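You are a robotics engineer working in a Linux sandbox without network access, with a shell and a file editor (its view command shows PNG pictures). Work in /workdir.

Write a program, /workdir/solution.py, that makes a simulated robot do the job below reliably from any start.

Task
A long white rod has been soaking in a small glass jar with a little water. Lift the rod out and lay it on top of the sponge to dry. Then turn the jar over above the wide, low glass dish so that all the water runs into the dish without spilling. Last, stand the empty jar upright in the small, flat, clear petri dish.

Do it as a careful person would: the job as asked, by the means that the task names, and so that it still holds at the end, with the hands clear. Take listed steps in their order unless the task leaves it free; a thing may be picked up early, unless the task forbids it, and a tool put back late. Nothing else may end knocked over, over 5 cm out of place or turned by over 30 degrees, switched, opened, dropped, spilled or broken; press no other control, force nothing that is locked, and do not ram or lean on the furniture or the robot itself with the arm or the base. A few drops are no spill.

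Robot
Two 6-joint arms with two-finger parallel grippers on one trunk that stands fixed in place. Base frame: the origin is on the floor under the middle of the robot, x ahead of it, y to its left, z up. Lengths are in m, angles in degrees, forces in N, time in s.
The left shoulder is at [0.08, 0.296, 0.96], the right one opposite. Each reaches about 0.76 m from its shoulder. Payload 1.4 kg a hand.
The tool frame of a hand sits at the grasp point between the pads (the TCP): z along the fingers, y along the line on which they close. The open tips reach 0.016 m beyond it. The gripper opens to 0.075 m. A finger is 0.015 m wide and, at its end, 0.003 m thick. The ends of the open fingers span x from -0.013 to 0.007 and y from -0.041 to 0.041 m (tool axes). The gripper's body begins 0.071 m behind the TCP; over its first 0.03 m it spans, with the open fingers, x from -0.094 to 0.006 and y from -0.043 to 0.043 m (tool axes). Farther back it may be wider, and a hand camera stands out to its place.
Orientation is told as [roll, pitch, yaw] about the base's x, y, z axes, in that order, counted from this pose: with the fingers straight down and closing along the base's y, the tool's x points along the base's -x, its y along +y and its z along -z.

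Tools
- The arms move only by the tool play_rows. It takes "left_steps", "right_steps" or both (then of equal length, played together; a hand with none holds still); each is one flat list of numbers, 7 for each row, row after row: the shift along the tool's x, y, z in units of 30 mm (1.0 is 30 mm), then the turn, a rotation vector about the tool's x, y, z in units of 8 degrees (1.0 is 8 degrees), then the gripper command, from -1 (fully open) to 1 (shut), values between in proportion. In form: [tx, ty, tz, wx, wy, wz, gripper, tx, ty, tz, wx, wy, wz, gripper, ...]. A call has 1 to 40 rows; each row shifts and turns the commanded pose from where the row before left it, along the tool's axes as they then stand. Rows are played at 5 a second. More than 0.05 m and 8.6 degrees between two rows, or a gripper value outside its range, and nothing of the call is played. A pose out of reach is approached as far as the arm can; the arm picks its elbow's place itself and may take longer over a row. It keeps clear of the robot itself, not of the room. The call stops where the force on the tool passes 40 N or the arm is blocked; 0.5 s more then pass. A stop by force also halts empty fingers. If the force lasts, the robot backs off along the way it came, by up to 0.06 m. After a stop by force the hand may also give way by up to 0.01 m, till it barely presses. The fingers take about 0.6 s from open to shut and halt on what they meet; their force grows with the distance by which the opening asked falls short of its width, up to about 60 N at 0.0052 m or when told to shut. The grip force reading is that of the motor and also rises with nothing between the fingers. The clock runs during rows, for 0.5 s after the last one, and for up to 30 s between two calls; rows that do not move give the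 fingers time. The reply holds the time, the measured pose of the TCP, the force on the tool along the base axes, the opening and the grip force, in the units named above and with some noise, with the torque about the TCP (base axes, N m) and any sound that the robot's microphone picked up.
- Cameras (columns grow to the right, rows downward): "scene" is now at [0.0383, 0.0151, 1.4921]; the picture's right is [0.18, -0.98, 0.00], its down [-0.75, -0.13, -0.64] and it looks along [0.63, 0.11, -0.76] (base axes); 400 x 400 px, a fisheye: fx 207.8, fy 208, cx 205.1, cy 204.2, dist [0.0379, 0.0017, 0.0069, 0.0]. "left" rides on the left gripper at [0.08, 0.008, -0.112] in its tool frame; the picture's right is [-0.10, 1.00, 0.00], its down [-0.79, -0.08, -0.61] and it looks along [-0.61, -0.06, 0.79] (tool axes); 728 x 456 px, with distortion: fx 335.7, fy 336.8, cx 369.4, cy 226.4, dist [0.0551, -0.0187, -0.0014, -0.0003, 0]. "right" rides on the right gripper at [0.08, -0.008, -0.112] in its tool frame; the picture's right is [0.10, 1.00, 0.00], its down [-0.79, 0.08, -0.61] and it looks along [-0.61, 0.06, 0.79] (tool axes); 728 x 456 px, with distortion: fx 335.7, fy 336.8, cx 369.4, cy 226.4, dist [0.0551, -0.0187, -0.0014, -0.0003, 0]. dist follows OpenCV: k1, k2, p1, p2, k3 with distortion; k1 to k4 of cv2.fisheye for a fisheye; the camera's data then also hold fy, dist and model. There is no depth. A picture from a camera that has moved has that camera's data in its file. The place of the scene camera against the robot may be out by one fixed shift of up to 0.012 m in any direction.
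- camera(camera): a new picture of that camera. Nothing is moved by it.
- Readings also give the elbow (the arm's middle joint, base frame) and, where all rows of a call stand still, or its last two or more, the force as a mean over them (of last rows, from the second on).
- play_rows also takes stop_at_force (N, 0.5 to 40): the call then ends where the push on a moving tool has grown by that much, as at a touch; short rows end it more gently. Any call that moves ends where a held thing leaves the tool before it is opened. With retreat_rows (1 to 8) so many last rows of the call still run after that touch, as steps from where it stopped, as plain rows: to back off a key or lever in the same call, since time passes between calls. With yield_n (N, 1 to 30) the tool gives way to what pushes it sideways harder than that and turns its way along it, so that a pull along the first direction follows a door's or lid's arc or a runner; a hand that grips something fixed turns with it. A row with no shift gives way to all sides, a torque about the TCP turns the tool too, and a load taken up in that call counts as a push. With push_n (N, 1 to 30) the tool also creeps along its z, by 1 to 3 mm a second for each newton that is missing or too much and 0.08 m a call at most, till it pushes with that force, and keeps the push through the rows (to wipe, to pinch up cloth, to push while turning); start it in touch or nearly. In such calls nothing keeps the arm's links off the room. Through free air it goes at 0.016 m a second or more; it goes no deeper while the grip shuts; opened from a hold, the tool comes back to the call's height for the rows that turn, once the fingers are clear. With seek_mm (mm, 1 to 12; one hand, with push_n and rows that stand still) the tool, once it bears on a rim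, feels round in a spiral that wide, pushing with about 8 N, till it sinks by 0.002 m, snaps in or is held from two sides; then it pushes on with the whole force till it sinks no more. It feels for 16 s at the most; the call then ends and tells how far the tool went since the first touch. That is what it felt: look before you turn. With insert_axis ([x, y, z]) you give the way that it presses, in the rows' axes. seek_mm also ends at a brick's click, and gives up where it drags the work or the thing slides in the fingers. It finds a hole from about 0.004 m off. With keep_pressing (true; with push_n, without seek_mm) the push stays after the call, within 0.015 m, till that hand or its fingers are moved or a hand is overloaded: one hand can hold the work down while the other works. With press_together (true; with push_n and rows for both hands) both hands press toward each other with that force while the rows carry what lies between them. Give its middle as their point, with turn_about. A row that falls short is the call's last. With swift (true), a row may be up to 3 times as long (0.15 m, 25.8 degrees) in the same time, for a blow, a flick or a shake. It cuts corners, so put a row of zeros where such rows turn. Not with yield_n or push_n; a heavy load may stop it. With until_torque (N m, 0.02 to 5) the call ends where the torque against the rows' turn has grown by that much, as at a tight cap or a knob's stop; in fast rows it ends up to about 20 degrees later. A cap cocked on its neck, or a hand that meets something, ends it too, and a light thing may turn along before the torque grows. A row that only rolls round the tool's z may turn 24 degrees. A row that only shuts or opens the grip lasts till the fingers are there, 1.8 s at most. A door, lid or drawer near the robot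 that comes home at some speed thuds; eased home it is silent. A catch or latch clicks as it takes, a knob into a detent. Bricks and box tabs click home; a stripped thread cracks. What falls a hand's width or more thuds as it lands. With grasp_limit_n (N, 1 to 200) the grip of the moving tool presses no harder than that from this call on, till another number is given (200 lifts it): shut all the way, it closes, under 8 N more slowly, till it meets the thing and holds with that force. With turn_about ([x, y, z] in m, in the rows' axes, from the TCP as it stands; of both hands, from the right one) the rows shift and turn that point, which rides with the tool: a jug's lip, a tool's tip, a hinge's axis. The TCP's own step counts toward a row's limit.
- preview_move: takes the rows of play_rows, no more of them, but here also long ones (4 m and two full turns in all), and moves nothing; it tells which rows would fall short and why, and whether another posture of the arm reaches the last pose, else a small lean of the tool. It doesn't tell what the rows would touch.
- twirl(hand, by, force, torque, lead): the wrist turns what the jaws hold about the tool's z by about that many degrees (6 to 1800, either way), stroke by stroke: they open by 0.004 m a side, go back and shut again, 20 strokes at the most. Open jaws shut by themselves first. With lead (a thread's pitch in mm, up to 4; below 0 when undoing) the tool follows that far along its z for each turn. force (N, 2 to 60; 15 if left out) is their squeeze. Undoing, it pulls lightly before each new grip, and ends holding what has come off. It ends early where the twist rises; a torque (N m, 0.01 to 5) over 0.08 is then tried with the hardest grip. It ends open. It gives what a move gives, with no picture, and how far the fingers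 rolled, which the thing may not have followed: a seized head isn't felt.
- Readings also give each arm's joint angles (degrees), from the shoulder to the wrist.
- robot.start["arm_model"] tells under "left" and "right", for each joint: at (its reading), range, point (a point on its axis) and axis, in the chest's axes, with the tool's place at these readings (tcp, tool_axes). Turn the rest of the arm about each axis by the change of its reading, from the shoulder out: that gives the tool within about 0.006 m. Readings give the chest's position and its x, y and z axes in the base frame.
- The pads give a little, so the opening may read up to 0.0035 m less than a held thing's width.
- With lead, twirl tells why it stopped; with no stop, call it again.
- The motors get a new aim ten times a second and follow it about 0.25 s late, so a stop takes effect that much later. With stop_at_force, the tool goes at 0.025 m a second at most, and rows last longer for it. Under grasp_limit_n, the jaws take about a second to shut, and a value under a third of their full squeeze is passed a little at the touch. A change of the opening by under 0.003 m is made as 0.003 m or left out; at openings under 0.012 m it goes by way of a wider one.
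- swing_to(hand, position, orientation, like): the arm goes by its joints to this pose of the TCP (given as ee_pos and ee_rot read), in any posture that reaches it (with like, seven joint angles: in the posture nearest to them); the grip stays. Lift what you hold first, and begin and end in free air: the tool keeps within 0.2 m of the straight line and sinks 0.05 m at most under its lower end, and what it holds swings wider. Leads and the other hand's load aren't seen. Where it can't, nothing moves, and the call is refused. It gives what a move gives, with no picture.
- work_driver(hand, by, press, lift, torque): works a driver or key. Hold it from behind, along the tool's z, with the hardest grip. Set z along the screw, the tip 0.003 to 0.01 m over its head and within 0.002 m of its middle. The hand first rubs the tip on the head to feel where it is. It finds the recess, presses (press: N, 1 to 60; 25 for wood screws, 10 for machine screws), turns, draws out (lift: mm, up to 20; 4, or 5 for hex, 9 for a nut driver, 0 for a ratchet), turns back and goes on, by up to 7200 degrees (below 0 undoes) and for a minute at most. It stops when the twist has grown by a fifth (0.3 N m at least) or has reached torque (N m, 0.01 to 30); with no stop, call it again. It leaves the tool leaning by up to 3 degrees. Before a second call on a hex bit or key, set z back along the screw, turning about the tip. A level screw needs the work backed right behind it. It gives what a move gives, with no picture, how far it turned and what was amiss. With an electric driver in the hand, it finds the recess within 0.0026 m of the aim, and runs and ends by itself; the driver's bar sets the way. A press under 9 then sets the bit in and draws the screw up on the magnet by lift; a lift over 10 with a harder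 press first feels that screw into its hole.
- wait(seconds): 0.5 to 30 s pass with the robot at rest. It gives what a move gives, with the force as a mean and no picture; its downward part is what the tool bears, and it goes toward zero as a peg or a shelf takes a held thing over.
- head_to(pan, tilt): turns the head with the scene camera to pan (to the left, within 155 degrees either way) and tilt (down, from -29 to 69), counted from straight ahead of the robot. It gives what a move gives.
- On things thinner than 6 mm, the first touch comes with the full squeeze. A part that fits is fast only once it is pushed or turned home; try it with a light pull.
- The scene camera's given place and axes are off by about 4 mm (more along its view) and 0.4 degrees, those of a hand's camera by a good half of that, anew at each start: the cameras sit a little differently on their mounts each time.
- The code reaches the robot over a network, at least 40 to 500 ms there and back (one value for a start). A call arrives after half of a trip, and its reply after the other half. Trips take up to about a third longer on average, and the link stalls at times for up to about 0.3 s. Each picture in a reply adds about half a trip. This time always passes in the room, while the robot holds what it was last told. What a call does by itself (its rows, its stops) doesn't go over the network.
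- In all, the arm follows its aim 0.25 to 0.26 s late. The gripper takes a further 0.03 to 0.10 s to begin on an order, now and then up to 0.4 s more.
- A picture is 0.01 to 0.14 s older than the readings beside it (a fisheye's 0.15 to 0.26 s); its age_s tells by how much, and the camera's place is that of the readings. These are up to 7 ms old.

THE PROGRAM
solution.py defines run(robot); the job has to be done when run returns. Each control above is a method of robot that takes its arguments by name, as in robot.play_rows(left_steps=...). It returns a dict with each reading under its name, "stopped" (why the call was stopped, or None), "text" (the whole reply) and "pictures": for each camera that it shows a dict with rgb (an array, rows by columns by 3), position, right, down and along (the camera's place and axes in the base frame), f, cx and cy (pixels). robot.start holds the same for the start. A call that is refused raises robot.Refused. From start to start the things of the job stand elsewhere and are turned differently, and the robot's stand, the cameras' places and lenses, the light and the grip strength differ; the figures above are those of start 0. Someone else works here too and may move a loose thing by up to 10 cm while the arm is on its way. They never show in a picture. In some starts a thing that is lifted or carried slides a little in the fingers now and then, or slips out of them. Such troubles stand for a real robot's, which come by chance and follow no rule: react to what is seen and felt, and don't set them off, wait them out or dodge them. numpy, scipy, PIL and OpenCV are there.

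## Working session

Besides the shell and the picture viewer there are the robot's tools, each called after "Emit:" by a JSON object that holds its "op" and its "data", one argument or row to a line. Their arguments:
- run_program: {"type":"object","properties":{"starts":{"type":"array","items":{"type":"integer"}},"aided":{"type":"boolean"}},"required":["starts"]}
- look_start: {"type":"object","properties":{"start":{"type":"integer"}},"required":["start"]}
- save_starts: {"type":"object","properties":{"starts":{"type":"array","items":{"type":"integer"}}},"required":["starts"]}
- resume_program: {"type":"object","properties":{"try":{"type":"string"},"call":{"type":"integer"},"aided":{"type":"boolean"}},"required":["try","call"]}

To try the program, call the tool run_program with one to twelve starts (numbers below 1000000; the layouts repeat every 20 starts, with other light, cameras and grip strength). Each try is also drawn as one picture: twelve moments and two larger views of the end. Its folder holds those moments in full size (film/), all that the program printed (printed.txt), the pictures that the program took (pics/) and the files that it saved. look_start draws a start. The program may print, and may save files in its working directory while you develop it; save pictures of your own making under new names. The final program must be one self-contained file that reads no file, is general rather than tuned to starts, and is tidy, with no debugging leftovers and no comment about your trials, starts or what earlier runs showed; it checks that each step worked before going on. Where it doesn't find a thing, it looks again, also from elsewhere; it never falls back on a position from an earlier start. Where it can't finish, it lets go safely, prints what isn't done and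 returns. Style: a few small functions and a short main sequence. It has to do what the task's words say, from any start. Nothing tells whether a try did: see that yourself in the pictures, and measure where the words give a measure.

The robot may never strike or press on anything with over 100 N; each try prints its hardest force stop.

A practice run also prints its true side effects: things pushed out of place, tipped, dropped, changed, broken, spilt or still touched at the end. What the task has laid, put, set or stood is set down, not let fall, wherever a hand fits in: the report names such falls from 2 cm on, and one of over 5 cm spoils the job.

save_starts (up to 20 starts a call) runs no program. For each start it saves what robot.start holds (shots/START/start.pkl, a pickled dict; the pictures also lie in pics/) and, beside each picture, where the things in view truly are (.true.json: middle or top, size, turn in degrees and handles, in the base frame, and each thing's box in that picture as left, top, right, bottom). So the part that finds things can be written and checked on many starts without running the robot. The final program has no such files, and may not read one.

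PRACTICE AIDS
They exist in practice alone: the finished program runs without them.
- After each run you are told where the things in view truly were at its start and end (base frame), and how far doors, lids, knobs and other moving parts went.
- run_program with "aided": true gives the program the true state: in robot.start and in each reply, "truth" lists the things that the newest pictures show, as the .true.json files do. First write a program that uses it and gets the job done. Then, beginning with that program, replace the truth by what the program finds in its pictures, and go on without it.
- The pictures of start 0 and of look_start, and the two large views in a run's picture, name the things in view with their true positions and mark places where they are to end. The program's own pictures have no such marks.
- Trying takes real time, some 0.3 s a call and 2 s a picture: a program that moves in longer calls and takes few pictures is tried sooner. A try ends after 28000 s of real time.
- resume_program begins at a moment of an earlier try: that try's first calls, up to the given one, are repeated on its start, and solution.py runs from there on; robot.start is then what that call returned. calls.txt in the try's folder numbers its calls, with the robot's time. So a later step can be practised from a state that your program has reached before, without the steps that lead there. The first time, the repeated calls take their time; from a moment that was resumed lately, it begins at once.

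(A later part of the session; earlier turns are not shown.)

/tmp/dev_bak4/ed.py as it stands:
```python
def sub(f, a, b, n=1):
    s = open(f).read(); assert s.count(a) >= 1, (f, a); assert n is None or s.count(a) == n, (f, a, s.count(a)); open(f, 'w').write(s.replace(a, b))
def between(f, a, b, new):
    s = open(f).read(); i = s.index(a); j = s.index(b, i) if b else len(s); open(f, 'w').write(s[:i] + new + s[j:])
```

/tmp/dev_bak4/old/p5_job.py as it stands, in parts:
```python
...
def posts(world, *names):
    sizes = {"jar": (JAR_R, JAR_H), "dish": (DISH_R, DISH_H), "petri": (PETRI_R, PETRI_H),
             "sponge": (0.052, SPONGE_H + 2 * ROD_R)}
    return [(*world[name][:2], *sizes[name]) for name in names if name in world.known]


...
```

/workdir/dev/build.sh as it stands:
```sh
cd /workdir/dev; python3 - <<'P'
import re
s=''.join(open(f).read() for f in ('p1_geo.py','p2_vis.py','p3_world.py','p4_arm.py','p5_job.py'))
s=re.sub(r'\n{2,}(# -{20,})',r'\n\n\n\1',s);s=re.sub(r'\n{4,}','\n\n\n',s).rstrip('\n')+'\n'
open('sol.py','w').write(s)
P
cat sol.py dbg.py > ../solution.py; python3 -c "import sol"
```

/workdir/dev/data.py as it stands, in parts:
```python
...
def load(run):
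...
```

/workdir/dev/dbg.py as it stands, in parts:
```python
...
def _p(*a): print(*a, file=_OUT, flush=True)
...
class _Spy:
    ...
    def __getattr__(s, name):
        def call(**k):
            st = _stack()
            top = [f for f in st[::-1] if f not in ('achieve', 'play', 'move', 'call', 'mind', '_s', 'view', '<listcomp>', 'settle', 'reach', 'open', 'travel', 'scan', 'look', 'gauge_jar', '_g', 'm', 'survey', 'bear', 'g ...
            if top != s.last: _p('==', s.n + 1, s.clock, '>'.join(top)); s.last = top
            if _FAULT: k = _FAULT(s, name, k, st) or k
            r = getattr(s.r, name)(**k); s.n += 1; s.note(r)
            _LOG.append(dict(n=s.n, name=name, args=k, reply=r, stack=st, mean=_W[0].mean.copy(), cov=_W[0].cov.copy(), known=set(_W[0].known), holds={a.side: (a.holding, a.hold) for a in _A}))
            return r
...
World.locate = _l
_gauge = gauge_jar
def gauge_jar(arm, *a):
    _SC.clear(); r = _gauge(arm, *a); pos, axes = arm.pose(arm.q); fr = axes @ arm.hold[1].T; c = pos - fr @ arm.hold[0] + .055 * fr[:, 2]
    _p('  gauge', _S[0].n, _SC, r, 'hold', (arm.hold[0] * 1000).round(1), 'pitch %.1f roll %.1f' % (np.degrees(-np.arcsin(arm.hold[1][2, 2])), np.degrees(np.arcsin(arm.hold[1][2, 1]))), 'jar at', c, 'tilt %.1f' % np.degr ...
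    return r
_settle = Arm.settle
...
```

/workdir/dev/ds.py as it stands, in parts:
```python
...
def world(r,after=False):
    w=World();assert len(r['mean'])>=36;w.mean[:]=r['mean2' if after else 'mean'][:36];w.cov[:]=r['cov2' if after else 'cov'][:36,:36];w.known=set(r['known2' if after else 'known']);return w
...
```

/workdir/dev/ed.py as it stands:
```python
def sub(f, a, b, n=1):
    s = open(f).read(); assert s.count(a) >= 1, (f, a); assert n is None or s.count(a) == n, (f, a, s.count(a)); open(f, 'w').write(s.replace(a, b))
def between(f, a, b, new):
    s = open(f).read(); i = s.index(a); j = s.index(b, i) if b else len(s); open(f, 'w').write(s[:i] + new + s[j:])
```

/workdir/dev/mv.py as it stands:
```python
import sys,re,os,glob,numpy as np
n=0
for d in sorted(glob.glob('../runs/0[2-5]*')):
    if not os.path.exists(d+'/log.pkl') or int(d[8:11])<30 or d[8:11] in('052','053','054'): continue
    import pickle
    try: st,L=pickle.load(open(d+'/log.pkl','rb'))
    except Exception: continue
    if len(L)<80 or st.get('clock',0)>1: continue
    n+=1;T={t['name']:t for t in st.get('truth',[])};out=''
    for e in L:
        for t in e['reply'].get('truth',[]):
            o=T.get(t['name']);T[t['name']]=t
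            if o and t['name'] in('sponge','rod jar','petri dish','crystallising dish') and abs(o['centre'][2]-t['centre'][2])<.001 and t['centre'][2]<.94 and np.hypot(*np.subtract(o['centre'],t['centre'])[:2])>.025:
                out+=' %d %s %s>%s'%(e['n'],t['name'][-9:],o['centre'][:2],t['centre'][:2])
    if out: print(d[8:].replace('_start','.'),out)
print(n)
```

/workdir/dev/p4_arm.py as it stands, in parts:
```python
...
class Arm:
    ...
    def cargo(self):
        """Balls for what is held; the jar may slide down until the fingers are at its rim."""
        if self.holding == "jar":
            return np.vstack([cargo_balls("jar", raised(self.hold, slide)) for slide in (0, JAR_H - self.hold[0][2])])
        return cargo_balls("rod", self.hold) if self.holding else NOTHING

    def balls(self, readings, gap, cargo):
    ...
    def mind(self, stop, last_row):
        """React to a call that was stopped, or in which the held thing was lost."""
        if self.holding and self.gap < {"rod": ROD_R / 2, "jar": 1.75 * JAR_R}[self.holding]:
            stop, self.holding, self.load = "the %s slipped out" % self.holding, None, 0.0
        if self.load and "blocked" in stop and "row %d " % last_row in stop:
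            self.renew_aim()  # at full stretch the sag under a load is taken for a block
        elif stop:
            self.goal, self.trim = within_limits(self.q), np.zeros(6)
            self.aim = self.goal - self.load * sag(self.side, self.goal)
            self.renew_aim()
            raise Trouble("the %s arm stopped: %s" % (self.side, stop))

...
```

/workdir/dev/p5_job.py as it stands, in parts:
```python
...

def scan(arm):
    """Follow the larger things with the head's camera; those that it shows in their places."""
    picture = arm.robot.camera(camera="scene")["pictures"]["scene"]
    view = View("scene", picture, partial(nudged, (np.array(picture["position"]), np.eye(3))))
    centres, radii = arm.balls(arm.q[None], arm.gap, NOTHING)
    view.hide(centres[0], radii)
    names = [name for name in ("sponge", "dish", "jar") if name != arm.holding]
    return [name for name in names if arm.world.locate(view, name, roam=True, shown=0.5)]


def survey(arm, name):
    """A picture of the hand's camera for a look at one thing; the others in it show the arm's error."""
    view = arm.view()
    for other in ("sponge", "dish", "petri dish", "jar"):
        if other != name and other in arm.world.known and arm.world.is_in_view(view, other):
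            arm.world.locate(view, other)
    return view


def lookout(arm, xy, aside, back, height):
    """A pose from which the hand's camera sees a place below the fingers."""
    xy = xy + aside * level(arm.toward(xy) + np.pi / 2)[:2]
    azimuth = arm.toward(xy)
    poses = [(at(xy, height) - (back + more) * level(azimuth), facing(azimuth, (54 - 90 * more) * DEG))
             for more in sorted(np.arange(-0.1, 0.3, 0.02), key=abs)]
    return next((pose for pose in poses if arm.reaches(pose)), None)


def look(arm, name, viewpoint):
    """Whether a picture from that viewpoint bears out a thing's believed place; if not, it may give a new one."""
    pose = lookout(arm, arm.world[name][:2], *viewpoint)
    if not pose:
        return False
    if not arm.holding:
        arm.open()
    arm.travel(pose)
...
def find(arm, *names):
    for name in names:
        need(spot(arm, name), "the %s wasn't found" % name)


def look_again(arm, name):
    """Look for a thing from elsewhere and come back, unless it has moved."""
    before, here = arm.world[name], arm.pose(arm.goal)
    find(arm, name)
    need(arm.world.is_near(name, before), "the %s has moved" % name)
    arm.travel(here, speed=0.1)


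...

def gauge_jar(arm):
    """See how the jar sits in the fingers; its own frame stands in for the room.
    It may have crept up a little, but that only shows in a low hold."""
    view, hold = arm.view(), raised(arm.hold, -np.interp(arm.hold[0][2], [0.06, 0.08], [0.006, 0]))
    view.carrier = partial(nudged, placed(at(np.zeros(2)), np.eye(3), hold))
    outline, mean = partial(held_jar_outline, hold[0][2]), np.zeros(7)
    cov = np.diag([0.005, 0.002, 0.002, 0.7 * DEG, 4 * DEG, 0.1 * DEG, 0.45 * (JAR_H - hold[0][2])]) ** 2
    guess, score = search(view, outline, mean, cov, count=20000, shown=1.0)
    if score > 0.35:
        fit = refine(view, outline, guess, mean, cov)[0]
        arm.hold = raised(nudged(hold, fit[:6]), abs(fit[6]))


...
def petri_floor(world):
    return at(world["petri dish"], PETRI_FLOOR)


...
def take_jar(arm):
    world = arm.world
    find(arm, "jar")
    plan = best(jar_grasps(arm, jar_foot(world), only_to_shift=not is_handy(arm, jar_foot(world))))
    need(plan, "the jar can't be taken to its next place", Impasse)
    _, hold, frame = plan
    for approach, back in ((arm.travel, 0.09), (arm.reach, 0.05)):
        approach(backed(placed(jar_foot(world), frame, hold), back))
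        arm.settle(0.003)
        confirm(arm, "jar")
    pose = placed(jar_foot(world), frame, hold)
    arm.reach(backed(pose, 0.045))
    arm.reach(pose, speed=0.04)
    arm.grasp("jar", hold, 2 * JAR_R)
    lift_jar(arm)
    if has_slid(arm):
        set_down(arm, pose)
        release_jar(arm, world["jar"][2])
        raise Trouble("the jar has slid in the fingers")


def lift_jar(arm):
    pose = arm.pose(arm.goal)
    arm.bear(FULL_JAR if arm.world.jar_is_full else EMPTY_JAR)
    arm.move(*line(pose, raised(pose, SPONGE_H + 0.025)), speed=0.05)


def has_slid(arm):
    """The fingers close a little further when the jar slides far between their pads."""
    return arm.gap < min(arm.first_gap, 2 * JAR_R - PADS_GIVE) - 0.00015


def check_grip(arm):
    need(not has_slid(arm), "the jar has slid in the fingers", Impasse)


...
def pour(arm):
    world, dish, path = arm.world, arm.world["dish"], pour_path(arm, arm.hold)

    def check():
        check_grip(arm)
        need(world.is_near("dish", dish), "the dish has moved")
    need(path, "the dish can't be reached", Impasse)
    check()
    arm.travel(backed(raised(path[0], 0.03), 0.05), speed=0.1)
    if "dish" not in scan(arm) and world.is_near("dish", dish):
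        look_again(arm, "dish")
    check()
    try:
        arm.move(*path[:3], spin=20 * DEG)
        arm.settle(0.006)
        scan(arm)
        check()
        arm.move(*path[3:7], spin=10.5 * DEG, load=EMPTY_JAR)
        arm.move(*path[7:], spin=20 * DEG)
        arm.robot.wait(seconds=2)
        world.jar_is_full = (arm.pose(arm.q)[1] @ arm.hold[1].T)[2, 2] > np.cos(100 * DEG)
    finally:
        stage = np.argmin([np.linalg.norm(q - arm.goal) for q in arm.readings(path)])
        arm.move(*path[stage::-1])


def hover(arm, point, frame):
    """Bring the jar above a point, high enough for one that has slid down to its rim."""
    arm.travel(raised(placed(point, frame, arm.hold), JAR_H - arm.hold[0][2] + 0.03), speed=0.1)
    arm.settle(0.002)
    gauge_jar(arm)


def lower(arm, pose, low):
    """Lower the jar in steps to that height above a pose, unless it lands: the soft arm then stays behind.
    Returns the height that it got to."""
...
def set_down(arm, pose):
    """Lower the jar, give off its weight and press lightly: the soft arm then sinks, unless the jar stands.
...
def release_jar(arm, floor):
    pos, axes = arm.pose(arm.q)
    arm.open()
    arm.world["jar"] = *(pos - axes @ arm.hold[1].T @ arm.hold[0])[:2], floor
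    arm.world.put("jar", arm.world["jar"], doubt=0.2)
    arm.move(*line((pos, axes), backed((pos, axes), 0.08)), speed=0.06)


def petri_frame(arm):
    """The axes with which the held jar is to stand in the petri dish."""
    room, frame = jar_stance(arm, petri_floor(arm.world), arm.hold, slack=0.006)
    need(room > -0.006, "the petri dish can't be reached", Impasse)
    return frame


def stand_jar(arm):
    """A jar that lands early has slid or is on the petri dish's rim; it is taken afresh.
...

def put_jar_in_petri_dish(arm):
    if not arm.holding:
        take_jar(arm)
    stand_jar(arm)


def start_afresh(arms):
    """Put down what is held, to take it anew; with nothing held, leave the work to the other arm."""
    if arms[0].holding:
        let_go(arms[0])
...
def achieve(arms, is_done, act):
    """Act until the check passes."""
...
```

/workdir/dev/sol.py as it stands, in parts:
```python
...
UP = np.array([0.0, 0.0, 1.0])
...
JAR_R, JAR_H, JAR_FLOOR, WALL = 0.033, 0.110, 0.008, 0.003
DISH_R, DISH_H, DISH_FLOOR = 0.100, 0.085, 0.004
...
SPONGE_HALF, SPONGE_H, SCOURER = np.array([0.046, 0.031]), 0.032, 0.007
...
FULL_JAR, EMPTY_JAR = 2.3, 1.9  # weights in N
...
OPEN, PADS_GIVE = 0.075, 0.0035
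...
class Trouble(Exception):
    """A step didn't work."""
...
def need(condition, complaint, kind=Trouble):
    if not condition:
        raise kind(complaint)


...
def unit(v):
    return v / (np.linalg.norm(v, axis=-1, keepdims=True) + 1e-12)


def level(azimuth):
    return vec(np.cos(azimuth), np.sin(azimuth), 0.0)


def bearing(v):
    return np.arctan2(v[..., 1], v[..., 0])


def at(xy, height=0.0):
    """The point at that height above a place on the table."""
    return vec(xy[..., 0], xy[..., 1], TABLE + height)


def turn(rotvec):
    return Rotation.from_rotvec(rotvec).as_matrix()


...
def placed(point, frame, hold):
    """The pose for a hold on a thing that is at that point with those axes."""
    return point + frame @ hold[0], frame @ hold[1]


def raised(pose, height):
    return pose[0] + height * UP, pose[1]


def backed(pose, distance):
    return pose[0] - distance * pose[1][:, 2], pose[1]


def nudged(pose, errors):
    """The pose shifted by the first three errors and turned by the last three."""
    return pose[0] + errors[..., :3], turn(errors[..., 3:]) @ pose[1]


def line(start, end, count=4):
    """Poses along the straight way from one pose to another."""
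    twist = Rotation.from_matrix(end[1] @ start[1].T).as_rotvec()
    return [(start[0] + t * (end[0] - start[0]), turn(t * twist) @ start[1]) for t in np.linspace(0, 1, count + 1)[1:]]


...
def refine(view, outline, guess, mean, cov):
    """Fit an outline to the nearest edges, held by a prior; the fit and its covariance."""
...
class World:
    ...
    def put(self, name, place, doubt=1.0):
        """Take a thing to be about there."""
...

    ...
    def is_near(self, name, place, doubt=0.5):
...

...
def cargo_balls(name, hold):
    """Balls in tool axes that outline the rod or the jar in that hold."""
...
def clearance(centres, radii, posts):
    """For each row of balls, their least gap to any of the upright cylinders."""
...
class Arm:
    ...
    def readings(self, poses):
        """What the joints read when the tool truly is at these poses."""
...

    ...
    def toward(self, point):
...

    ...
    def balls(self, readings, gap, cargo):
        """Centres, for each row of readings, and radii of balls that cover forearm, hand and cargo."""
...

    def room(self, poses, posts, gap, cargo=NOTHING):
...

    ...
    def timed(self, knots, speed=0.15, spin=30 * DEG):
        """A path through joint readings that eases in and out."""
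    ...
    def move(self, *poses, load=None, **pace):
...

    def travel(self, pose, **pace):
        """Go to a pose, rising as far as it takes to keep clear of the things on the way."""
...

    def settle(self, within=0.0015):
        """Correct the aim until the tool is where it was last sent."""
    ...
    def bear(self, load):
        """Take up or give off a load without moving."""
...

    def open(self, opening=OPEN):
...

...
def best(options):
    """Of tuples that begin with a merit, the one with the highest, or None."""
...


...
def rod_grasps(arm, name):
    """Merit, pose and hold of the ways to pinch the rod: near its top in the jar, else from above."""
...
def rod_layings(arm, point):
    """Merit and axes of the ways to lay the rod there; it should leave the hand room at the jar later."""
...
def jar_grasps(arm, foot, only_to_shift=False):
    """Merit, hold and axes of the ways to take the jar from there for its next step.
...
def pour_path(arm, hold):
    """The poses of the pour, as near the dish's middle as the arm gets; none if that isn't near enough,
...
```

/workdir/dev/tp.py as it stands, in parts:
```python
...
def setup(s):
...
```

Emit:
{"op": "resume_program", "data": {
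  "try": "060_start1007",
  "call": 69,
  "aided": true
}}

```text
start 1007: the program ran to its end; ended at 170 s after 4 calls; force stops 0; side effects: none; picture: runs/073_start1007/film.png
truly, at the start (base frame, m): white stirring rod middle [0.651, -0.029, 0.98], turned -45.0 degrees; sponge middle [0.532, -0.124, 0.896]; rod jar middle [0.636, -0.014, 0.935], turned -45.0 degrees; crystallising dish middle [0.562, 0.18, 0.922], turned -45.0 degrees; petri dish middle [0.674, -0.172, 0.887], turned 118.0 degrees; lab wipes box middle [0.545, 0.468, 1.051], turned -56.0 degrees; masking tape roll middle [0.771, -0.255, 0.904], turned -45.0 degrees
truly, at the end (base frame, m): white stirring rod middle [0.531, -0.12, 0.916], turned -168.0 degrees; sponge middle [0.532, -0.124, 0.896]; rod jar middle [0.594, 0.036, 0.935], turned -36.0 degrees; crystallising dish middle [0.562, 0.18, 0.922], turned -45.0 degrees; petri dish middle [0.674, -0.172, 0.887], turned 118.0 degrees; lab wipes box middle [0.545, 0.468, 1.051], turned -56.0 degrees
hand [ 0.629 -0.02   0.999] hold [0.    0.    0.065]
goal [0.529 0.127 1.08 ]
14 [0.594 0.031 0.995]
beside hand [0.598 0.032 1.003] gap 0.062 jar [0.6, 0.034, 0.935] 0
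trouble at 3 the right arm stopped: the jar slipped out
end hand [0.598 0.036 1.067] gap 0.0 jar [0.594, 0.036, 0.935] 0
```

```bash
cd /workdir/dev; cp -r /workdir/dev /tmp/dev_bak7 2>/dev/null; cat > e70.py <<'EOF'
from ed import *
f='p5_job.py'
sub(f,'''def gauge_jar(arm):
    """See how the jar sits in the fingers; its own frame stands in for the room.''','''def seen_hold(arm):
    """How the jar sits in the fingers; its own frame stands in for the room.''',1)
sub(f,'''    if score > 0.35:
        fit = refine(view, outline, guess, mean, cov)[0]
        arm.hold = raised(nudged(hold, fit[:6]), abs(fit[6]))
''','''    if score < 0.35:
        return arm.hold
    fit = refine(view, outline, guess, mean, cov)[0]
    return raised(nudged(hold, fit[:6]), abs(fit[6]))
''',1)
sub(f,'''    lift_jar(arm)
    if has_slid(arm):
        set_down(arm, pose)
        release_jar(arm, world["jar"][2])
        raise Trouble("the jar has slid in the fingers")


def lift_jar(arm):
    pose = arm.pose(arm.goal)
    arm.bear(FULL_JAR if arm.world.jar_is_full else EMPTY_JAR)
    arm.move(*line(pose, raised(pose, SPONGE_H + 0.025)), speed=0.05)


def has_slid(arm):
    """The fingers close a little further when the jar slides far between their pads."""
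    return arm.gap < min(arm.first_gap, 2 * JAR_R - PADS_GIVE) - 0.00015


def check_grip(arm):
    need(not has_slid(arm), "the jar has slid in the fingers", Impasse)
''','''    scan(arm)
    lift_jar(arm)


def lift_jar(arm):
    pose = arm.pose(arm.goal)
    arm.bear(FULL_JAR if arm.world.jar_is_full else EMPTY_JAR)
    arm.move(*line(pose, raised(pose, 0.03)), speed=0.05)


def check_grip(arm, look=False):
    """The fingers close a little further when the jar slides far between their pads; a picture shows less."""
    is_firm = arm.gap > min(arm.first_gap, 2 * JAR_R - PADS_GIVE) - 0.00015
    need(is_firm and not (look and seen_hold(arm)[0][2] > arm.hold[0][2] + 0.02), "the jar has slid", Impasse)


def beside_dish(world, point):
    """The nearest point at which jar and fingers are clear of the dish."""
    outward = (point - at(world["dish"])) * [1, 1, 0]
    return point + max(DISH_R + JAR_R + 0.04 - np.linalg.norm(outward), 0) * unit(outward)


def carry(arm, point, frame):
    """Bring the lifted jar above a point, no higher than the way takes: if it slips, it lands on its foot."""
    here, cargo = arm.pose(arm.goal), cargo_balls("jar", arm.hold)
    there = np.r_[point[:2], here[0][2]], frame @ arm.hold[1]
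    legs = 1 + int(np.linalg.norm(there[0] - here[0]) / 0.05)
    way = [here] + [(beside_dish(arm.world, pos), axes) for pos, axes in line(here, there, 4 * legs)]
    for rise in np.arange(0, 0.12, 0.005):
        if arm.room([raised(pose, rise - 0.015) for pose in way], arm.world.posts(), 2 * JAR_R, cargo) > 0.014:
            break
    for leg in [way[:1]] * int(rise > 0) + [way[start:start + 4] for start in range(1, len(way), 4)]:
        arm.move(*(raised(pose, rise) for pose in leg), speed=0.05)
        check_grip(arm, look=True)
''',1)
sub(f,'''    check()
    arm.travel(backed(raised(path[0], 0.03), 0.05), speed=0.1)
    if "dish" not in scan(arm) and world.is_near("dish", dish):
        look_again(arm, "dish")
    check()
    try:
''','''    foot = beside_dish(world, path[0][0])
    carry(arm, foot, turn(arm.toward(foot) * UP))
    if "dish" not in scan(arm) and world.is_near("dish", dish):
        look_again(arm, "dish")
    check()
    arm.move(*line(arm.pose(arm.goal), (foot, path[0][1])), speed=0.08)
    try:
''',1)
sub(f,'''    arm.settle(0.002)
    gauge_jar(arm)
''','''    arm.settle(0.002)
    arm.hold = seen_hold(arm)
''',1)
open(f).read()
EOF
python3 e70.py; sed -n '/^def stand_jar/,/^def let_go/p' p5_job.py; python3 mv.py ../runs/05[1567]_start* 2>&1 | tail -30 | cut -c1-170
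```

```text
def stand_jar(arm):
    """A jar that lands early has slid or is on the petri dish's rim; it is taken afresh.
    The allowance grows a little each time, since the arm may also misread its height."""
    world = arm.world

    def target():
        return petri_floor(world) + 0.002 * frame[:, 0]  # the loaded hand droops toward the robot
    petri_frame(arm)  # out of reach, it isn't worth a look
    find(arm, "petri dish")
    frame = petri_frame(arm)
    hover(arm, target(), frame)
    lower(arm, placed(target(), frame, arm.hold), 0.025)
    world.locate(survey(arm, "petri dish"), "petri dish", shown=0.4)
    if set_down(arm, placed(target(), frame, arm.hold)) > 0.006 + 0.001 * world.early_landings:
        world.early_landings += 1
        lift_jar(arm)
        raise Impasse("the jar didn't get down to the petri dish's floor")
    release_jar(arm, PETRI_FLOOR)


# ---------------------------------------------------------------- the job

def free_spots(world):
    """Points of the table between the jar's last place and the other things, the nearest first."""
    home = world["jar"][:2]
    others = [world[name][:2] for name in ("sponge", "petri dish", "dish") if name in world.known]
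    spots = [home] + [home + share * (other - home) for share in (0.2, 0.35, 0.5, 0.65) for other in others]
    posts = world.posts("jar")[1:]
    return [at(xy) for xy in spots if clearance(at(xy, 0.005)[None], JAR_R, posts) > 0.01] or [at(home)]


def put_jar_by(arm):
    plans = [(*jar_stance(arm, point, arm.hold, slack=0.01), point) for point in free_spots(arm.world)]
    _, frame, point = next((plan for plan in plans if plan[0] > -0.003 and is_handy(arm, plan[2])), best(plans))
    need(frame is not None, "there is no free spot for the jar")
    hover(arm, point, frame)
    set_down(arm, placed(point, frame, arm.hold))
    release_jar(arm, 0.0)


def let_go(arm):
032.2  107 rod jar [0.648, -0.013]>[0.578, -0.022]
032.22  62 sing dish [0.583, 0.156]>[0.659, 0.173]
037.2  104 rod jar [0.638, -0.017]>[0.711, -0.014]
038.22  99 rod jar [0.634, -0.017]>[0.695, 0.033]
039.11  84 etri dish [0.595, -0.235]>[0.647, -0.23] 90 etri dish [0.654, -0.229]>[0.625, -0.234]
039.14  86 etri dish [0.568, -0.167]>[0.625, -0.155] 92 etri dish [0.631, -0.153]>[0.596, -0.164]
040.18  103 rod jar [0.643, -0.013]>[0.685, -0.093]
040.22  99 rod jar [0.638, -0.016]>[0.582, -0.007]
055.106  198 rod jar [0.638, -0.085]>[0.695, -0.058]
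055.115  118 rod jar [0.601, 0.02]>[0.642, -0.062]
055.119  119 rod jar [0.599, -0.048]>[0.605, -0.144]
056.123  119 rod jar [0.676, 0.022]>[0.717, 0.076]
057.123  118 rod jar [0.68, 0.021]>[0.745, -0.049]
057.162  104 rod jar [0.638, -0.016]>[0.696, 0.015]
93
```

```bash
cd /workdir/dev; cat > e71.py <<'EOF'
from ed import *
f='p5_job.py'
sub(f,'''    arm.travel(raised(placed(point, frame, arm.hold), JAR_H - arm.hold[0][2] + 0.03), speed=0.1)
    arm.settle(0.002)
    arm.hold = seen_hold(arm)
''','''    arm.travel(raised(placed(point, frame, arm.hold), JAR_H - arm.hold[0][2] + 0.03), speed=0.1)


def gauge_jar(arm):
    arm.settle(0.002)
    arm.hold = seen_hold(arm)
''',1)
sub(f,'''def stand_jar(arm):
''','''def stand_jar(arm, bring):
''',1)
sub(f,'''    world = arm.world

    def target():
        return petri_floor(world) + 0.002 * frame[:, 0]  # the loaded hand droops toward the robot
    petri_frame(arm)  # out of reach, it isn't worth a look
    find(arm, "petri dish")
    frame = petri_frame(arm)
    hover(arm, target(), frame)
''','''    world, frame = arm.world, petri_frame(arm)

    def target():
        return petri_floor(world) + 0.002 * frame[:, 0]  # the loaded hand droops toward the robot
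    bring(arm, target(), frame)
    gauge_jar(arm)
''',1)
sub(f,'''    hover(arm, point, frame)
    set_down(''','''    hover(arm, point, frame)
    gauge_jar(arm)
    set_down(''',1)
sub(f,'''def put_jar_in_petri_dish(arm):
    if not arm.holding:
        take_jar(arm)
    stand_jar(arm)
''','''def put_jar_in_petri_dish(arm):
    if arm.holding:
        petri_frame(arm)  # out of reach, it isn't worth a look
        find(arm, "petri dish")
        stand_jar(arm, hover)
    else:
        take_jar(arm)
        stand_jar(arm, carry)
''',1)
f='p4_arm.py'
sub(f,'''            stop, self.holding, self.load = "the %s slipped out" % self.holding, None, 0.0
''','''            if self.holding == "jar":
                self.world.put("jar", [*self.pose(self.q)[0][:2], 0])
            stop, self.holding, self.load = "the %s slipped out" % self.holding, None, 0.0
''',1)
f='dbg.py'
sub(f,"""_gauge = gauge_jar
def gauge_jar(arm, *a):
    _SC.clear(); r = _gauge(arm, *a); pos, axes = arm.pose(arm.q); fr = axes @ arm.hold[1].T; c = pos - fr @ arm.hold[0] + .055 * fr[:, 2]
    _p('  gauge', _S[0].n, _SC, r, 'hold', (arm.hold[0] * 1000).round(1), 'pitch %.1f roll %.1f' % (np.degrees(-np.arcsin(arm.hold[1][2, 2])), np.degrees(np.arcsin(arm.hold[1][2, 1]))), 'jar at', c, 'tilt %.1f' % np.degrees(np.arccos(fr[2, 2])))
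""","""_gauge = seen_hold
def seen_hold(arm, *a):
    _SC.clear(); r = _gauge(arm, *a); pos, axes = arm.pose(arm.q); fr = axes @ r[1].T; c = pos - fr @ r[0] + .055 * fr[:, 2]
    _p('  gauge', _S[0].n, _SC, 'was %.0f' % (arm.hold[0][2] * 1000), 'hold', (r[0] * 1000).round(1), 'pitch %.1f roll %.1f' % (np.degrees(-np.arcsin(r[1][2, 2])), np.degrees(np.arcsin(r[1][2, 1]))), 'jar at', c, 'tilt %.1f' % np.degrees(np.arccos(fr[2, 2])), 'gap', arm.gap)
""",1)
sub(f,"'gauge_jar', '_g',","'gauge_jar', 'seen_hold', 'check_grip', '_g',",1)
EOF
python3 e71.py; sh build.sh; cat tp6.py | head -50
```

```text
import sys
src=open('sol.py').read()
if sys.argv[1]=='low': src=src.replace('[46, 52, 60]','[10, 13, 16, 46, 52, 60]')
import types;m=types.ModuleType('sol');exec(src,m.__dict__);sys.modules['sol']=m
from tp import *
for s in range(20):
    w,a,l=setup(s);g=best(rod_grasps(a,'rod in jar'));a.holding,a.hold='rod',g[2];w.known.discard('rod in jar')
    p=best(rod_layings(a,at(w['sponge'],.036)));a.holding=None;w.put('rod on sponge',[0,0,0,0,bearing(p[1][:,0])]);w.jar_is_full=False;row=''
    for arm in(a,l):
        p=best(jar_grasps(arm,at(w['jar'])))
        row+=' %s %s'%(arm.side[0],p and desc(arm,at(w['jar']),p[1],p[2])+' m%.0f'%(p[0]*1e3))
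    print(s,row,end=' |')
```

```bash
cd /workdir/dev; cat tp.py | head -30; cat > tp7.py <<'EOF'
from tp import *
import sol
sol.check_grip=lambda *a,**k:None
for s in range(20):
    w,a,l=setup(s);g=best(rod_grasps(a,'rod in jar'));a.holding,a.hold='rod',g[2];w.known.discard('rod in jar')
    p=best(rod_layings(a,at(w['sponge'],.036)));a.holding=None;w.put('rod on sponge',[0,0,0,0,bearing(p[1][:,0])]);row=''
    for arm in(a,l):
        p=best(jar_grasps(arm,at(w['jar'])))
        if not p: continue
        w.known.discard('jar');arm.holding,arm.hold='jar',p[1];arm.gap=2*JAR_R
        home=placed(at(w['jar']),p[2],p[1]);arm.q=arm.goal=arm.readings([raised(home,.03)])[0];log=[]
        def move(*poses,**k):
            q=arm.timed(arm.readings(poses),**k);arm.q=arm.goal=q[-1];log.append(q)
        arm.move=move
        path=pour_path(arm,arm.hold);foot=beside_dish(w,path[0][0]);carry(arm,foot,turn(arm.toward(foot)*UP));low=arm.pose(arm.goal);n=len(log)
        arm.move(*line(low,(foot,path[0][1])));arm.move(*path[:3])
        c=cargo_balls('jar',arm.hold);rm=lambda q:clearance(*arm.balls(q,2*JAR_R,c),w.posts()).min()*1e3
        print(s,arm.side[0],'hold',p[1][0][2],'foot',foot.round(3),'h %.0f'%((low[0][2]-home[0][2])*1e3),'far %.0f'%(np.linalg.norm(low[0][:2]-home[0][:2])*1e3),'top %.0f'%((foot[2]-home[0][2])*1e3),'high %.0f'%(np.linalg.norm(foot-path[0][0])*1e3),'legs',n,'room %.0f %.0f %.0f'%(rm(np.vstack(log[1:n])),rm(log[n]),rm(log[n+1])),'sponge',w['sponge'][:2].round(2),'miss %.0f'%(np.linalg.norm(low[0][:2]-foot[:2])*1e3))
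        arm.holding=None;w.known.add('jar')
EOF
python3 tp7.py
```

```text
import time,sys
from sol import *
from lay import layout
np.set_printoptions(precision=3,suppress=True,linewidth=170)
class R: start={s+k:v for s,y in (('right',-.3),('left',.3)) for k,v in (('_ee_rot',[0,0,0]),('_ee_pos',[.3,y,.9]),('_finger_gap',.07))}
def setup(s):
    T=layout(s);w=World()
    for k,n in {'dish':'crystallising dish','petri dish':'petri dish'}.items(): w.put(k,T[n]['centre'][:2])
    w.put('jar',[*T['rod jar']['centre'][:2],0]);w.put('sponge',[*T['sponge']['centre'][:2],np.radians(T['sponge'].get('yaw') or 0)]);w.put('rod in jar',[0,0,-45*DEG,ROD_LEAN])
    a,b=Arm(R,w,'right'),Arm(R,w,'left');a.other,b.other=b,a;return w,a,b
def desc(a,point,hold,frame):
    pose=placed(point,frame,hold);return 'p%.0f h%.3f sw%.0f'%(-np.degrees(np.arcsin(hold[1][2,2])),hold[0][2],np.degrees(bearing(frame[:,0])-a.toward(point)))
if __name__=='__main__':
  for s in map(int,sys.argv[1:]) if sys.argv[1:] else range(20):
    t=time.time();w,a,l=setup(s)
    g=best(rod_grasps(a,'rod in jar'));row='%d rod %s'%(s,np.degrees(a.readings([g[1]])[0]).round().astype(int))
    a.holding,a.hold='rod',g[2];w.known.discard('rod in jar');top=at(w['sponge'],.036)
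    m,fr=best(rod_layings(a,top));row+=' lay m%.1f az%.0f %s'%(m,np.degrees(bearing(fr[:,0])),np.degrees(a.readings([placed(top,fr,a.hold)])[0]).round().astype(int))
    a.holding=None;w.put('rod on sponge',[0,0,0,0,bearing(fr[:,0])])
    for arm,full in ((a,True),(l,True),(a,False)):
        w.jar_is_full=full;p=best(jar_grasps(arm,at(w['jar'])))
        if not p: row+=' | %s none'%arm.side;continue
        here=jar_stance(arm,at(w['jar']),p[1]);there=jar_stance(arm,petri_floor(w),p[1])
        row+=' | %s %s here %.0f there %.0f'%(arm.side,desc(arm,at(w['jar']),p[1],p[2]),here[0]*1e3,there[0]*1e3)
        if full: path=pour_path(arm,p[1]);row+=' n%d'%len(path)
        if there[0]>.005:break
    print(row,'%.0fs'%(time.time()-t))
0 r hold 0.055 foot [0.668 0.084 1.08 ] h 92 far 83 top 145 high 156 legs 4 room 7 9 27 sponge [ 0.49 -0.12] miss 96
0 l hold 0.055 foot [ 0.523 -0.028  1.08 ] h 70 far 81 top 145 high 156 legs 3 room 30 35 52 sponge [ 0.49 -0.12] miss 0
1 r hold 0.045 foot [0.487 0.046 1.077] h 70 far 161 top 152 high 94 legs 5 room 30 36 61 sponge [0.51 0.01] miss 0
1 l hold 0.055 foot [0.628 0.016 1.08 ] h 40 far 31 top 145 high 156 legs 2 room 21 26 52 sponge [0.51 0.01] miss 0
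2 r hold 0.045 foot [0.486 0.013 1.077] h 30 far 153 top 152 high 114 legs 4 room 21 35 61 sponge [ 0.58 -0.15] miss 0Traceback (most recent call last):
  File "/workdir/dev/tp7.py", line 18, in <module>
    print(s,arm.side[0],'hold',p[1][0][2],'foot',foot.round(3),'h %.0f'%((low[0][2]-home[0][2])*1e3),'far %.0f'%(np.linalg.norm(low[0][:2]-home[0][:2])*1e3),'top %.0f'%((foot[2]-home[0][2])*1e3),'high %.0f'%(np.linalg.norm(foot-path[0][0])*1e3),'legs',n,'room %.0f %.0f %.0f'%(rm(np.vstack(log[1:n])),rm(log[n]),rm(log[n+1])),'sponge',w['sponge'][:2].round(2),'miss %.0f'%(np.linalg.norm(low[0][:2]-foot[:2])*1e3))
                                                                                                                                                                                                                                                                                        ~~~~~~~~~^^^^^^^^^^
    return _nx.concatenate(arrs, 0, dtype=dtype, casting=casting)
           ~~~~~~~~~~~~~~~^^^^^^^^^^^^^^^^^^^^^^^^^^^^^^^^^^^^^^^
ValueError: need at least one array to concatenate
```

```bash
cd /workdir/dev; cat > tp8.py <<'EOF'
from tp import *
import pickle
out=[]
for s in range(20):
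    w,a,l=setup(s);g=best(rod_grasps(a,'rod in jar'));a.holding,a.hold='rod',g[2];w.known.discard('rod in jar')
    p=best(rod_layings(a,at(w['sponge'],.036)));a.holding=None;w.put('rod on sponge',[0,0,0,0,bearing(p[1][:,0])]);row=''
    out.append((s,w['rod on sponge'],{arm.side:best(jar_grasps(arm,at(w['jar']))) for arm in (a,l)}))
pickle.dump(out,open('/tmp/plans.pkl','wb'))
EOF
python3 tp8.py; cat > tp7.py <<'EOF'
from tp import *
import sol,pickle
sol.check_grip=lambda *a,**k:None
W=float(sys.argv[1])
for s,rod,plans in pickle.load(open('/tmp/plans.pkl','rb')):
    w,a,l=setup(s);w.known.discard('rod in jar');w.put('rod on sponge',rod)
    for arm in(a,l):
        p=plans[arm.side]
        if not p or (arm is l and plans['right'] and s>1): continue
        w.known.discard('jar');arm.holding,arm.hold='jar',p[1];arm.gap=2*JAR_R
        home=placed(at(w['jar']),p[2],p[1]);arm.q=arm.goal=arm.readings([raised(home,.03)])[0];log=[]
        def move(*poses,**k):
            q=arm.timed(arm.readings(poses),**k);arm.q=arm.goal=q[-1];log.append(q)
        arm.move=move
        path=pour_path(arm,arm.hold);b=path[0][0]-.05*level(arm.toward(w['dish']));foot=beside_dish(w,b+W*(home[0]-b)*[1,1,0]);carry(arm,foot,turn(arm.toward(foot)*UP));low=arm.pose(arm.goal);n=len(log)
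        arm.move(*line(low,(foot,path[0][1])));arm.move(*path[:3])
        c=cargo_balls('jar',arm.hold);rm=lambda q:clearance(*arm.balls(q,2*JAR_R,c),w.posts()).min()*1e3
        print(s,arm.side[0],'hold',p[1][0][2],'dish',w['dish'].round(2),'short',[int(np.linalg.norm(x[0][:2]-w['dish'])*1e3) for x in path[:4]],'foot',foot[:2].round(3),'h %.0f'%((low[0][2]-home[0][2])*1e3),'far %.0f'%(np.linalg.norm(low[0][:2]-home[0][:2])*1e3),'high %.0f'%(np.linalg.norm(foot-path[0][0])*1e3),'legs',n,'room %.0f %.0f %.0f'%(rm(np.vstack(log[:n])),rm(log[n]),rm(log[n+1])),'sponge',w['sponge'][:2].round(2),'miss %.0f'%(np.linalg.norm(low[0][:2]-foot[:2])*1e3))
        arm.holding=None;w.known.add('jar')
EOF
python3 tp7.py 0.1
```

```text
0 r hold 0.055 dish [0.51 0.14] short [16, 42, 59, 61] foot [ 0.48  -0.027] h 70 far 123 high 170 legs 4 room 30 35 53 sponge [ 0.49 -0.12] miss 0
0 l hold 0.055 dish [0.51 0.14] short [16, 42, 59, 61] foot [0.358 0.054] h 70 far 264 high 166 legs 7 room 19 34 52 sponge [ 0.49 -0.12] miss 0
1 r hold 0.045 dish [0.59 0.18] short [78, 69, 62, 59] foot [0.495 0.041] h 70 far 152 high 95 legs 5 room 21 36 61 sponge [0.51 0.01] miss 0
1 l hold 0.055 dish [0.59 0.18] short [16, 42, 59, 61] foot [0.448 0.087] h 70 far 214 high 168 legs 6 room 18 34 52 sponge [0.51 0.01] miss 0
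2 r hold 0.045 dish [0.58 0.16] short [59, 54, 55, 62] foot [0.489 0.011] h 30 far 149 high 114 legs 3 room 16 34 61 sponge [ 0.58 -0.15] miss 0
3 l hold 0.045 dish [0.66 0.22] short [15, 42, 59, 62] foot [0.516 0.124] h 45 far 187 high 167 legs 5 room 22 28 61 sponge [ 0.58 -0.05] miss 0
4 r hold 0.045 dish [0.6  0.18] short [88, 69, 62, 57] foot [0.497 0.043] h 70 far 150 high 85 legs 5 room 30 36 61 sponge [0.5 0. ] miss 0
5 r hold 0.065 dish [0.6 0.2] short [94, 79, 67, 53] foot [0.503 0.053] h 70 far 149 high 79 legs 4 room 31 34 43 sponge [ 0.52 -0.08] miss 0
6 r hold 0.045 dish [0.56 0.11] short [16, 42, 59, 62] foot [ 0.5   -0.052] h 70 far 140 high 160 legs 4 room 30 35 61 sponge [ 0.5  -0.08] miss 0
7 r hold 0.045 dish [0.56 0.18] short [56, 49, 53, 61] foot [0.479 0.028] h 70 far 162 high 117 legs 5 room 30 35 61 sponge [ 0.53 -0.12] miss 0
8 r hold 0.065 dish [0.63 0.12] short [76, 65, 56, 58] foot [ 0.521 -0.009] h 70 far 157 high 97 legs 5 room 21 34 43 sponge [ 0.58 -0.1 ] miss 0
9 r hold 0.045 dish [0.56 0.18] short [57, 51, 54, 62] foot [0.479 0.028] h 70 far 163 high 116 legs 5 room 30 35 61 sponge [ 0.5  -0.02] miss 0
10 r hold 0.045 dish [0.6  0.18] short [97, 75, 65, 56] foot [0.503 0.046] h 70 far 146 high 76 legs 4 room 30 36 61 sponge [0.48 0.04] miss 0
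11 r hold 0.045 dish [0.59 0.18] short [78, 69, 58, 59] foot [0.494 0.032] h 70 far 149 high 95 legs 4 room 30 36 61 sponge [ 0.48 -0.  ] miss 0
12 r hold 0.065 dish [0.56 0.18] short [64, 47, 52, 61] foot [0.476 0.03 ] h 65 far 166 high 108 legs 5 room 27 32 44 sponge [ 0.52 -0.07] miss 0
13 r hold 0.045 dish [0.5  0.16] short [15, 42, 59, 62] foot [ 0.473 -0.01 ] h 65 far 133 high 167 legs 4 room 28 34 61 sponge [ 0.47 -0.08] miss 0
14 r hold 0.045 dish [0.59 0.18] short [88, 69, 62, 59] foot [0.495 0.043] h 70 far 152 high 85 legs 5 room 23 36 61 sponge [0.5  0.03] miss 0
15 r hold 0.045 dish [0.56 0.2 ] short [68, 61, 58, 62] foot [0.473 0.052] h 70 far 132 high 104 legs 4 room 24 36 61 sponge [0.45 0.08] miss 0
16 r hold 0.045 dish [0.59 0.09] short [20, 39, 59, 61] foot [ 0.504 -0.066] h 70 far 133 high 154 legs 4 room 30 34 61 sponge [ 0.52 -0.11] miss 0
17 r hold 0.07 dish [0.56 0.25] short [108, 95, 80, 58] foot [0.475 0.102] h 70 far 167 high 65 legs 5 room 30 35 37 sponge [ 0.54 -0.01] miss 0
18 r hold 0.045 dish [0.6  0.19] short [88, 77, 67, 57] foot [0.497 0.047] h 70 far 152 high 85 legs 5 room 30 36 61 sponge [0.51 0.02] miss 0
19 r hold 0.045 dish [0.55 0.12] short [21, 42, 59, 62] foot [ 0.478 -0.035] h 70 far 123 high 153 legs 4 room 26 34 62 sponge [ 0.45 -0.04] miss 0
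```

```bash
cd /workdir/dev; cat > e72.py <<'EOF'
from ed import *
f='p5_job.py'
sub(f,'''    foot = beside_dish(world, path[0][0])
    carry(arm, foot, turn(arm.toward(foot) * UP))
''','''    side = beside_dish(world, raised(backed(path[0], 0.05), 0.025)[0])
    carry(arm, side, turn(arm.toward(side) * UP))
''',1)
sub(f,"(foot, path[0][1])","(side, path[0][1])",1)
EOF
python3 e72.py; sh build.sh; cat > t_job.py <<'EOF'
def test(arm, arms):
    w=arm.world; arm.robot.camera(camera='scene'); t=_S[0].T['white stirring rod']; w['rod on sponge']=*w['sponge'][:2],0,0,np.radians(t['yaw'])
    lift_jar(arm)
    achieve(arms, jar_is_empty, empty_jar)
    print('emptied', _S[0].n, {k[-6:]:t['centre'] for k,t in _S[0].T.items()})
EOF
python3 mkres2.py t_job.py
```

```text
1001 [0.    0.    0.045] 33.999999999999986
1004 [0.    0.    0.045] 33.999999999999986
1007 [0.    0.    0.065] 38.5
```

Emit:
{"op": "resume_program", "data": {
  "try": "060_start1004",
  "call": 66,
  "aided": true
}}

```text
start 1004: the program ran to its end; ended at 234 s after 20 calls; force stops 0; side effects: rod jar is still touched; picture: runs/074_start1004/film.png
truly, at the start (base frame, m): white stirring rod middle [0.651, -0.029, 0.98], turned -45.0 degrees; sponge middle [0.501, 0.001, 0.896]; rod jar middle [0.636, -0.014, 0.935], turned -45.0 degrees; crystallising dish middle [0.596, 0.185, 0.922], turned 30.0 degrees; petri dish middle [0.553, -0.177, 0.887], turned 48.0 degrees; lab wipes box middle [0.545, 0.468, 1.051], turned -56.0 degrees; masking tape roll middle [0.771, -0.255, 0.904], turned -45.0 degrees
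truly, at the end (base frame, m): white stirring rod middle [0.501, 0.0, 0.916], turned 50.0 degrees; sponge middle [0.501, 0.001, 0.896]; rod jar middle [0.531, 0.107, 1.059], turned -30.0 degrees; crystallising dish middle [0.596, 0.185, 0.922], turned 30.0 degrees; lab wipes box middle [0.545, 0.468, 1.051], turned -56.0 degrees
emptied 20 {'ng rod': [0.501, 0.0, 0.916], 'sponge': [0.501, 0.001, 0.896], 'od jar': [0.531, 0.107, 1.059], 'g dish': [0.596, 0.185, 0.922], 'i dish': [0.553, -0.177, 0.887], 'e roll': [0.771, -0.255, 0.904], 'es box': [0.545, 0.468, 1.051], 'ulator': [0.94, -0.315, 0.89]}
```

Emit:
{"op": "resume_program", "data": {
  "try": "060_start1001",
  "call": 66,
  "aided": true
}}

```text
start 1001: the program ran to its end; ended at 236 s after 20 calls; force stops 0; side effects: rod jar is still touched; picture: runs/075_start1001/film.png
truly, at the start (base frame, m): white stirring rod middle [0.651, -0.029, 0.98], turned -45.0 degrees; sponge middle [0.513, 0.01, 0.896]; rod jar middle [0.636, -0.014, 0.935], turned -45.0 degrees; crystallising dish middle [0.59, 0.185, 0.922], turned -127.0 degrees; petri dish middle [0.652, -0.175, 0.887], turned -57.0 degrees; lab wipes box middle [0.545, 0.468, 1.051], turned -56.0 degrees; masking tape roll middle [0.771, -0.255, 0.904], turned -45.0 degrees
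truly, at the end (base frame, m): white stirring rod middle [0.508, 0.015, 0.916], turned -147.0 degrees; sponge middle [0.513, 0.01, 0.896]; rod jar middle [0.539, 0.118, 1.033], turned -33.0 degrees; crystallising dish middle [0.59, 0.185, 0.922], turned -127.0 degrees; petri dish middle [0.652, -0.175, 0.887], turned -57.0 degrees; lab wipes box middle [0.545, 0.468, 1.051], turned -56.0 degrees
emptied 20 {'ng rod': [0.508, 0.015, 0.916], 'sponge': [0.513, 0.01, 0.896], 'od jar': [0.539, 0.118, 1.033], 'g dish': [0.59, 0.185, 0.922], 'i dish': [0.652, -0.175, 0.887], 'e roll': [0.771, -0.255, 0.904], 'es box': [0.545, 0.468, 1.051], 'ulator': [0.94, -0.315, 0.89]}
```

Emit:
{"op": "resume_program", "data": {
  "try": "060_start1007",
  "call": 68,
  "aided": true
}}

```text
start 1007: the program ran to its end; ended at 305 s after 54 calls; force stops 0; side effects: rod jar is still touched; picture: runs/076_start1007/film.png
truly, at the start (base frame, m): white stirring rod middle [0.651, -0.029, 0.98], turned -45.0 degrees; sponge middle [0.532, -0.124, 0.896]; rod jar middle [0.636, -0.014, 0.935], turned -45.0 degrees; crystallising dish middle [0.562, 0.18, 0.922], turned -45.0 degrees; petri dish middle [0.674, -0.172, 0.887], turned 118.0 degrees; lab wipes box middle [0.545, 0.468, 1.051], turned -56.0 degrees; masking tape roll middle [0.771, -0.255, 0.904], turned -45.0 degrees
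truly, at the end (base frame, m): sponge middle [0.532, -0.124, 0.896]; rod jar middle [0.53, 0.125, 1.079], turned -22.0 degrees; crystallising dish middle [0.562, 0.18, 0.922], turned -45.0 degrees; lab wipes box middle [0.545, 0.468, 1.051], turned -56.0 degrees
trouble at 6 the jar has slid
emptied 54 {'ng rod': [0.531, -0.12, 0.916], 'sponge': [0.532, -0.124, 0.896], 'od jar': [0.53, 0.125, 1.079], 'g dish': [0.562, 0.18, 0.922], 'i dish': [0.674, -0.172, 0.887], 'e roll': [0.771, -0.255, 0.904], 'es box': [0.545, 0.468, 1.051], 'ulator': [0.94, -0.315, 0.89]}
```

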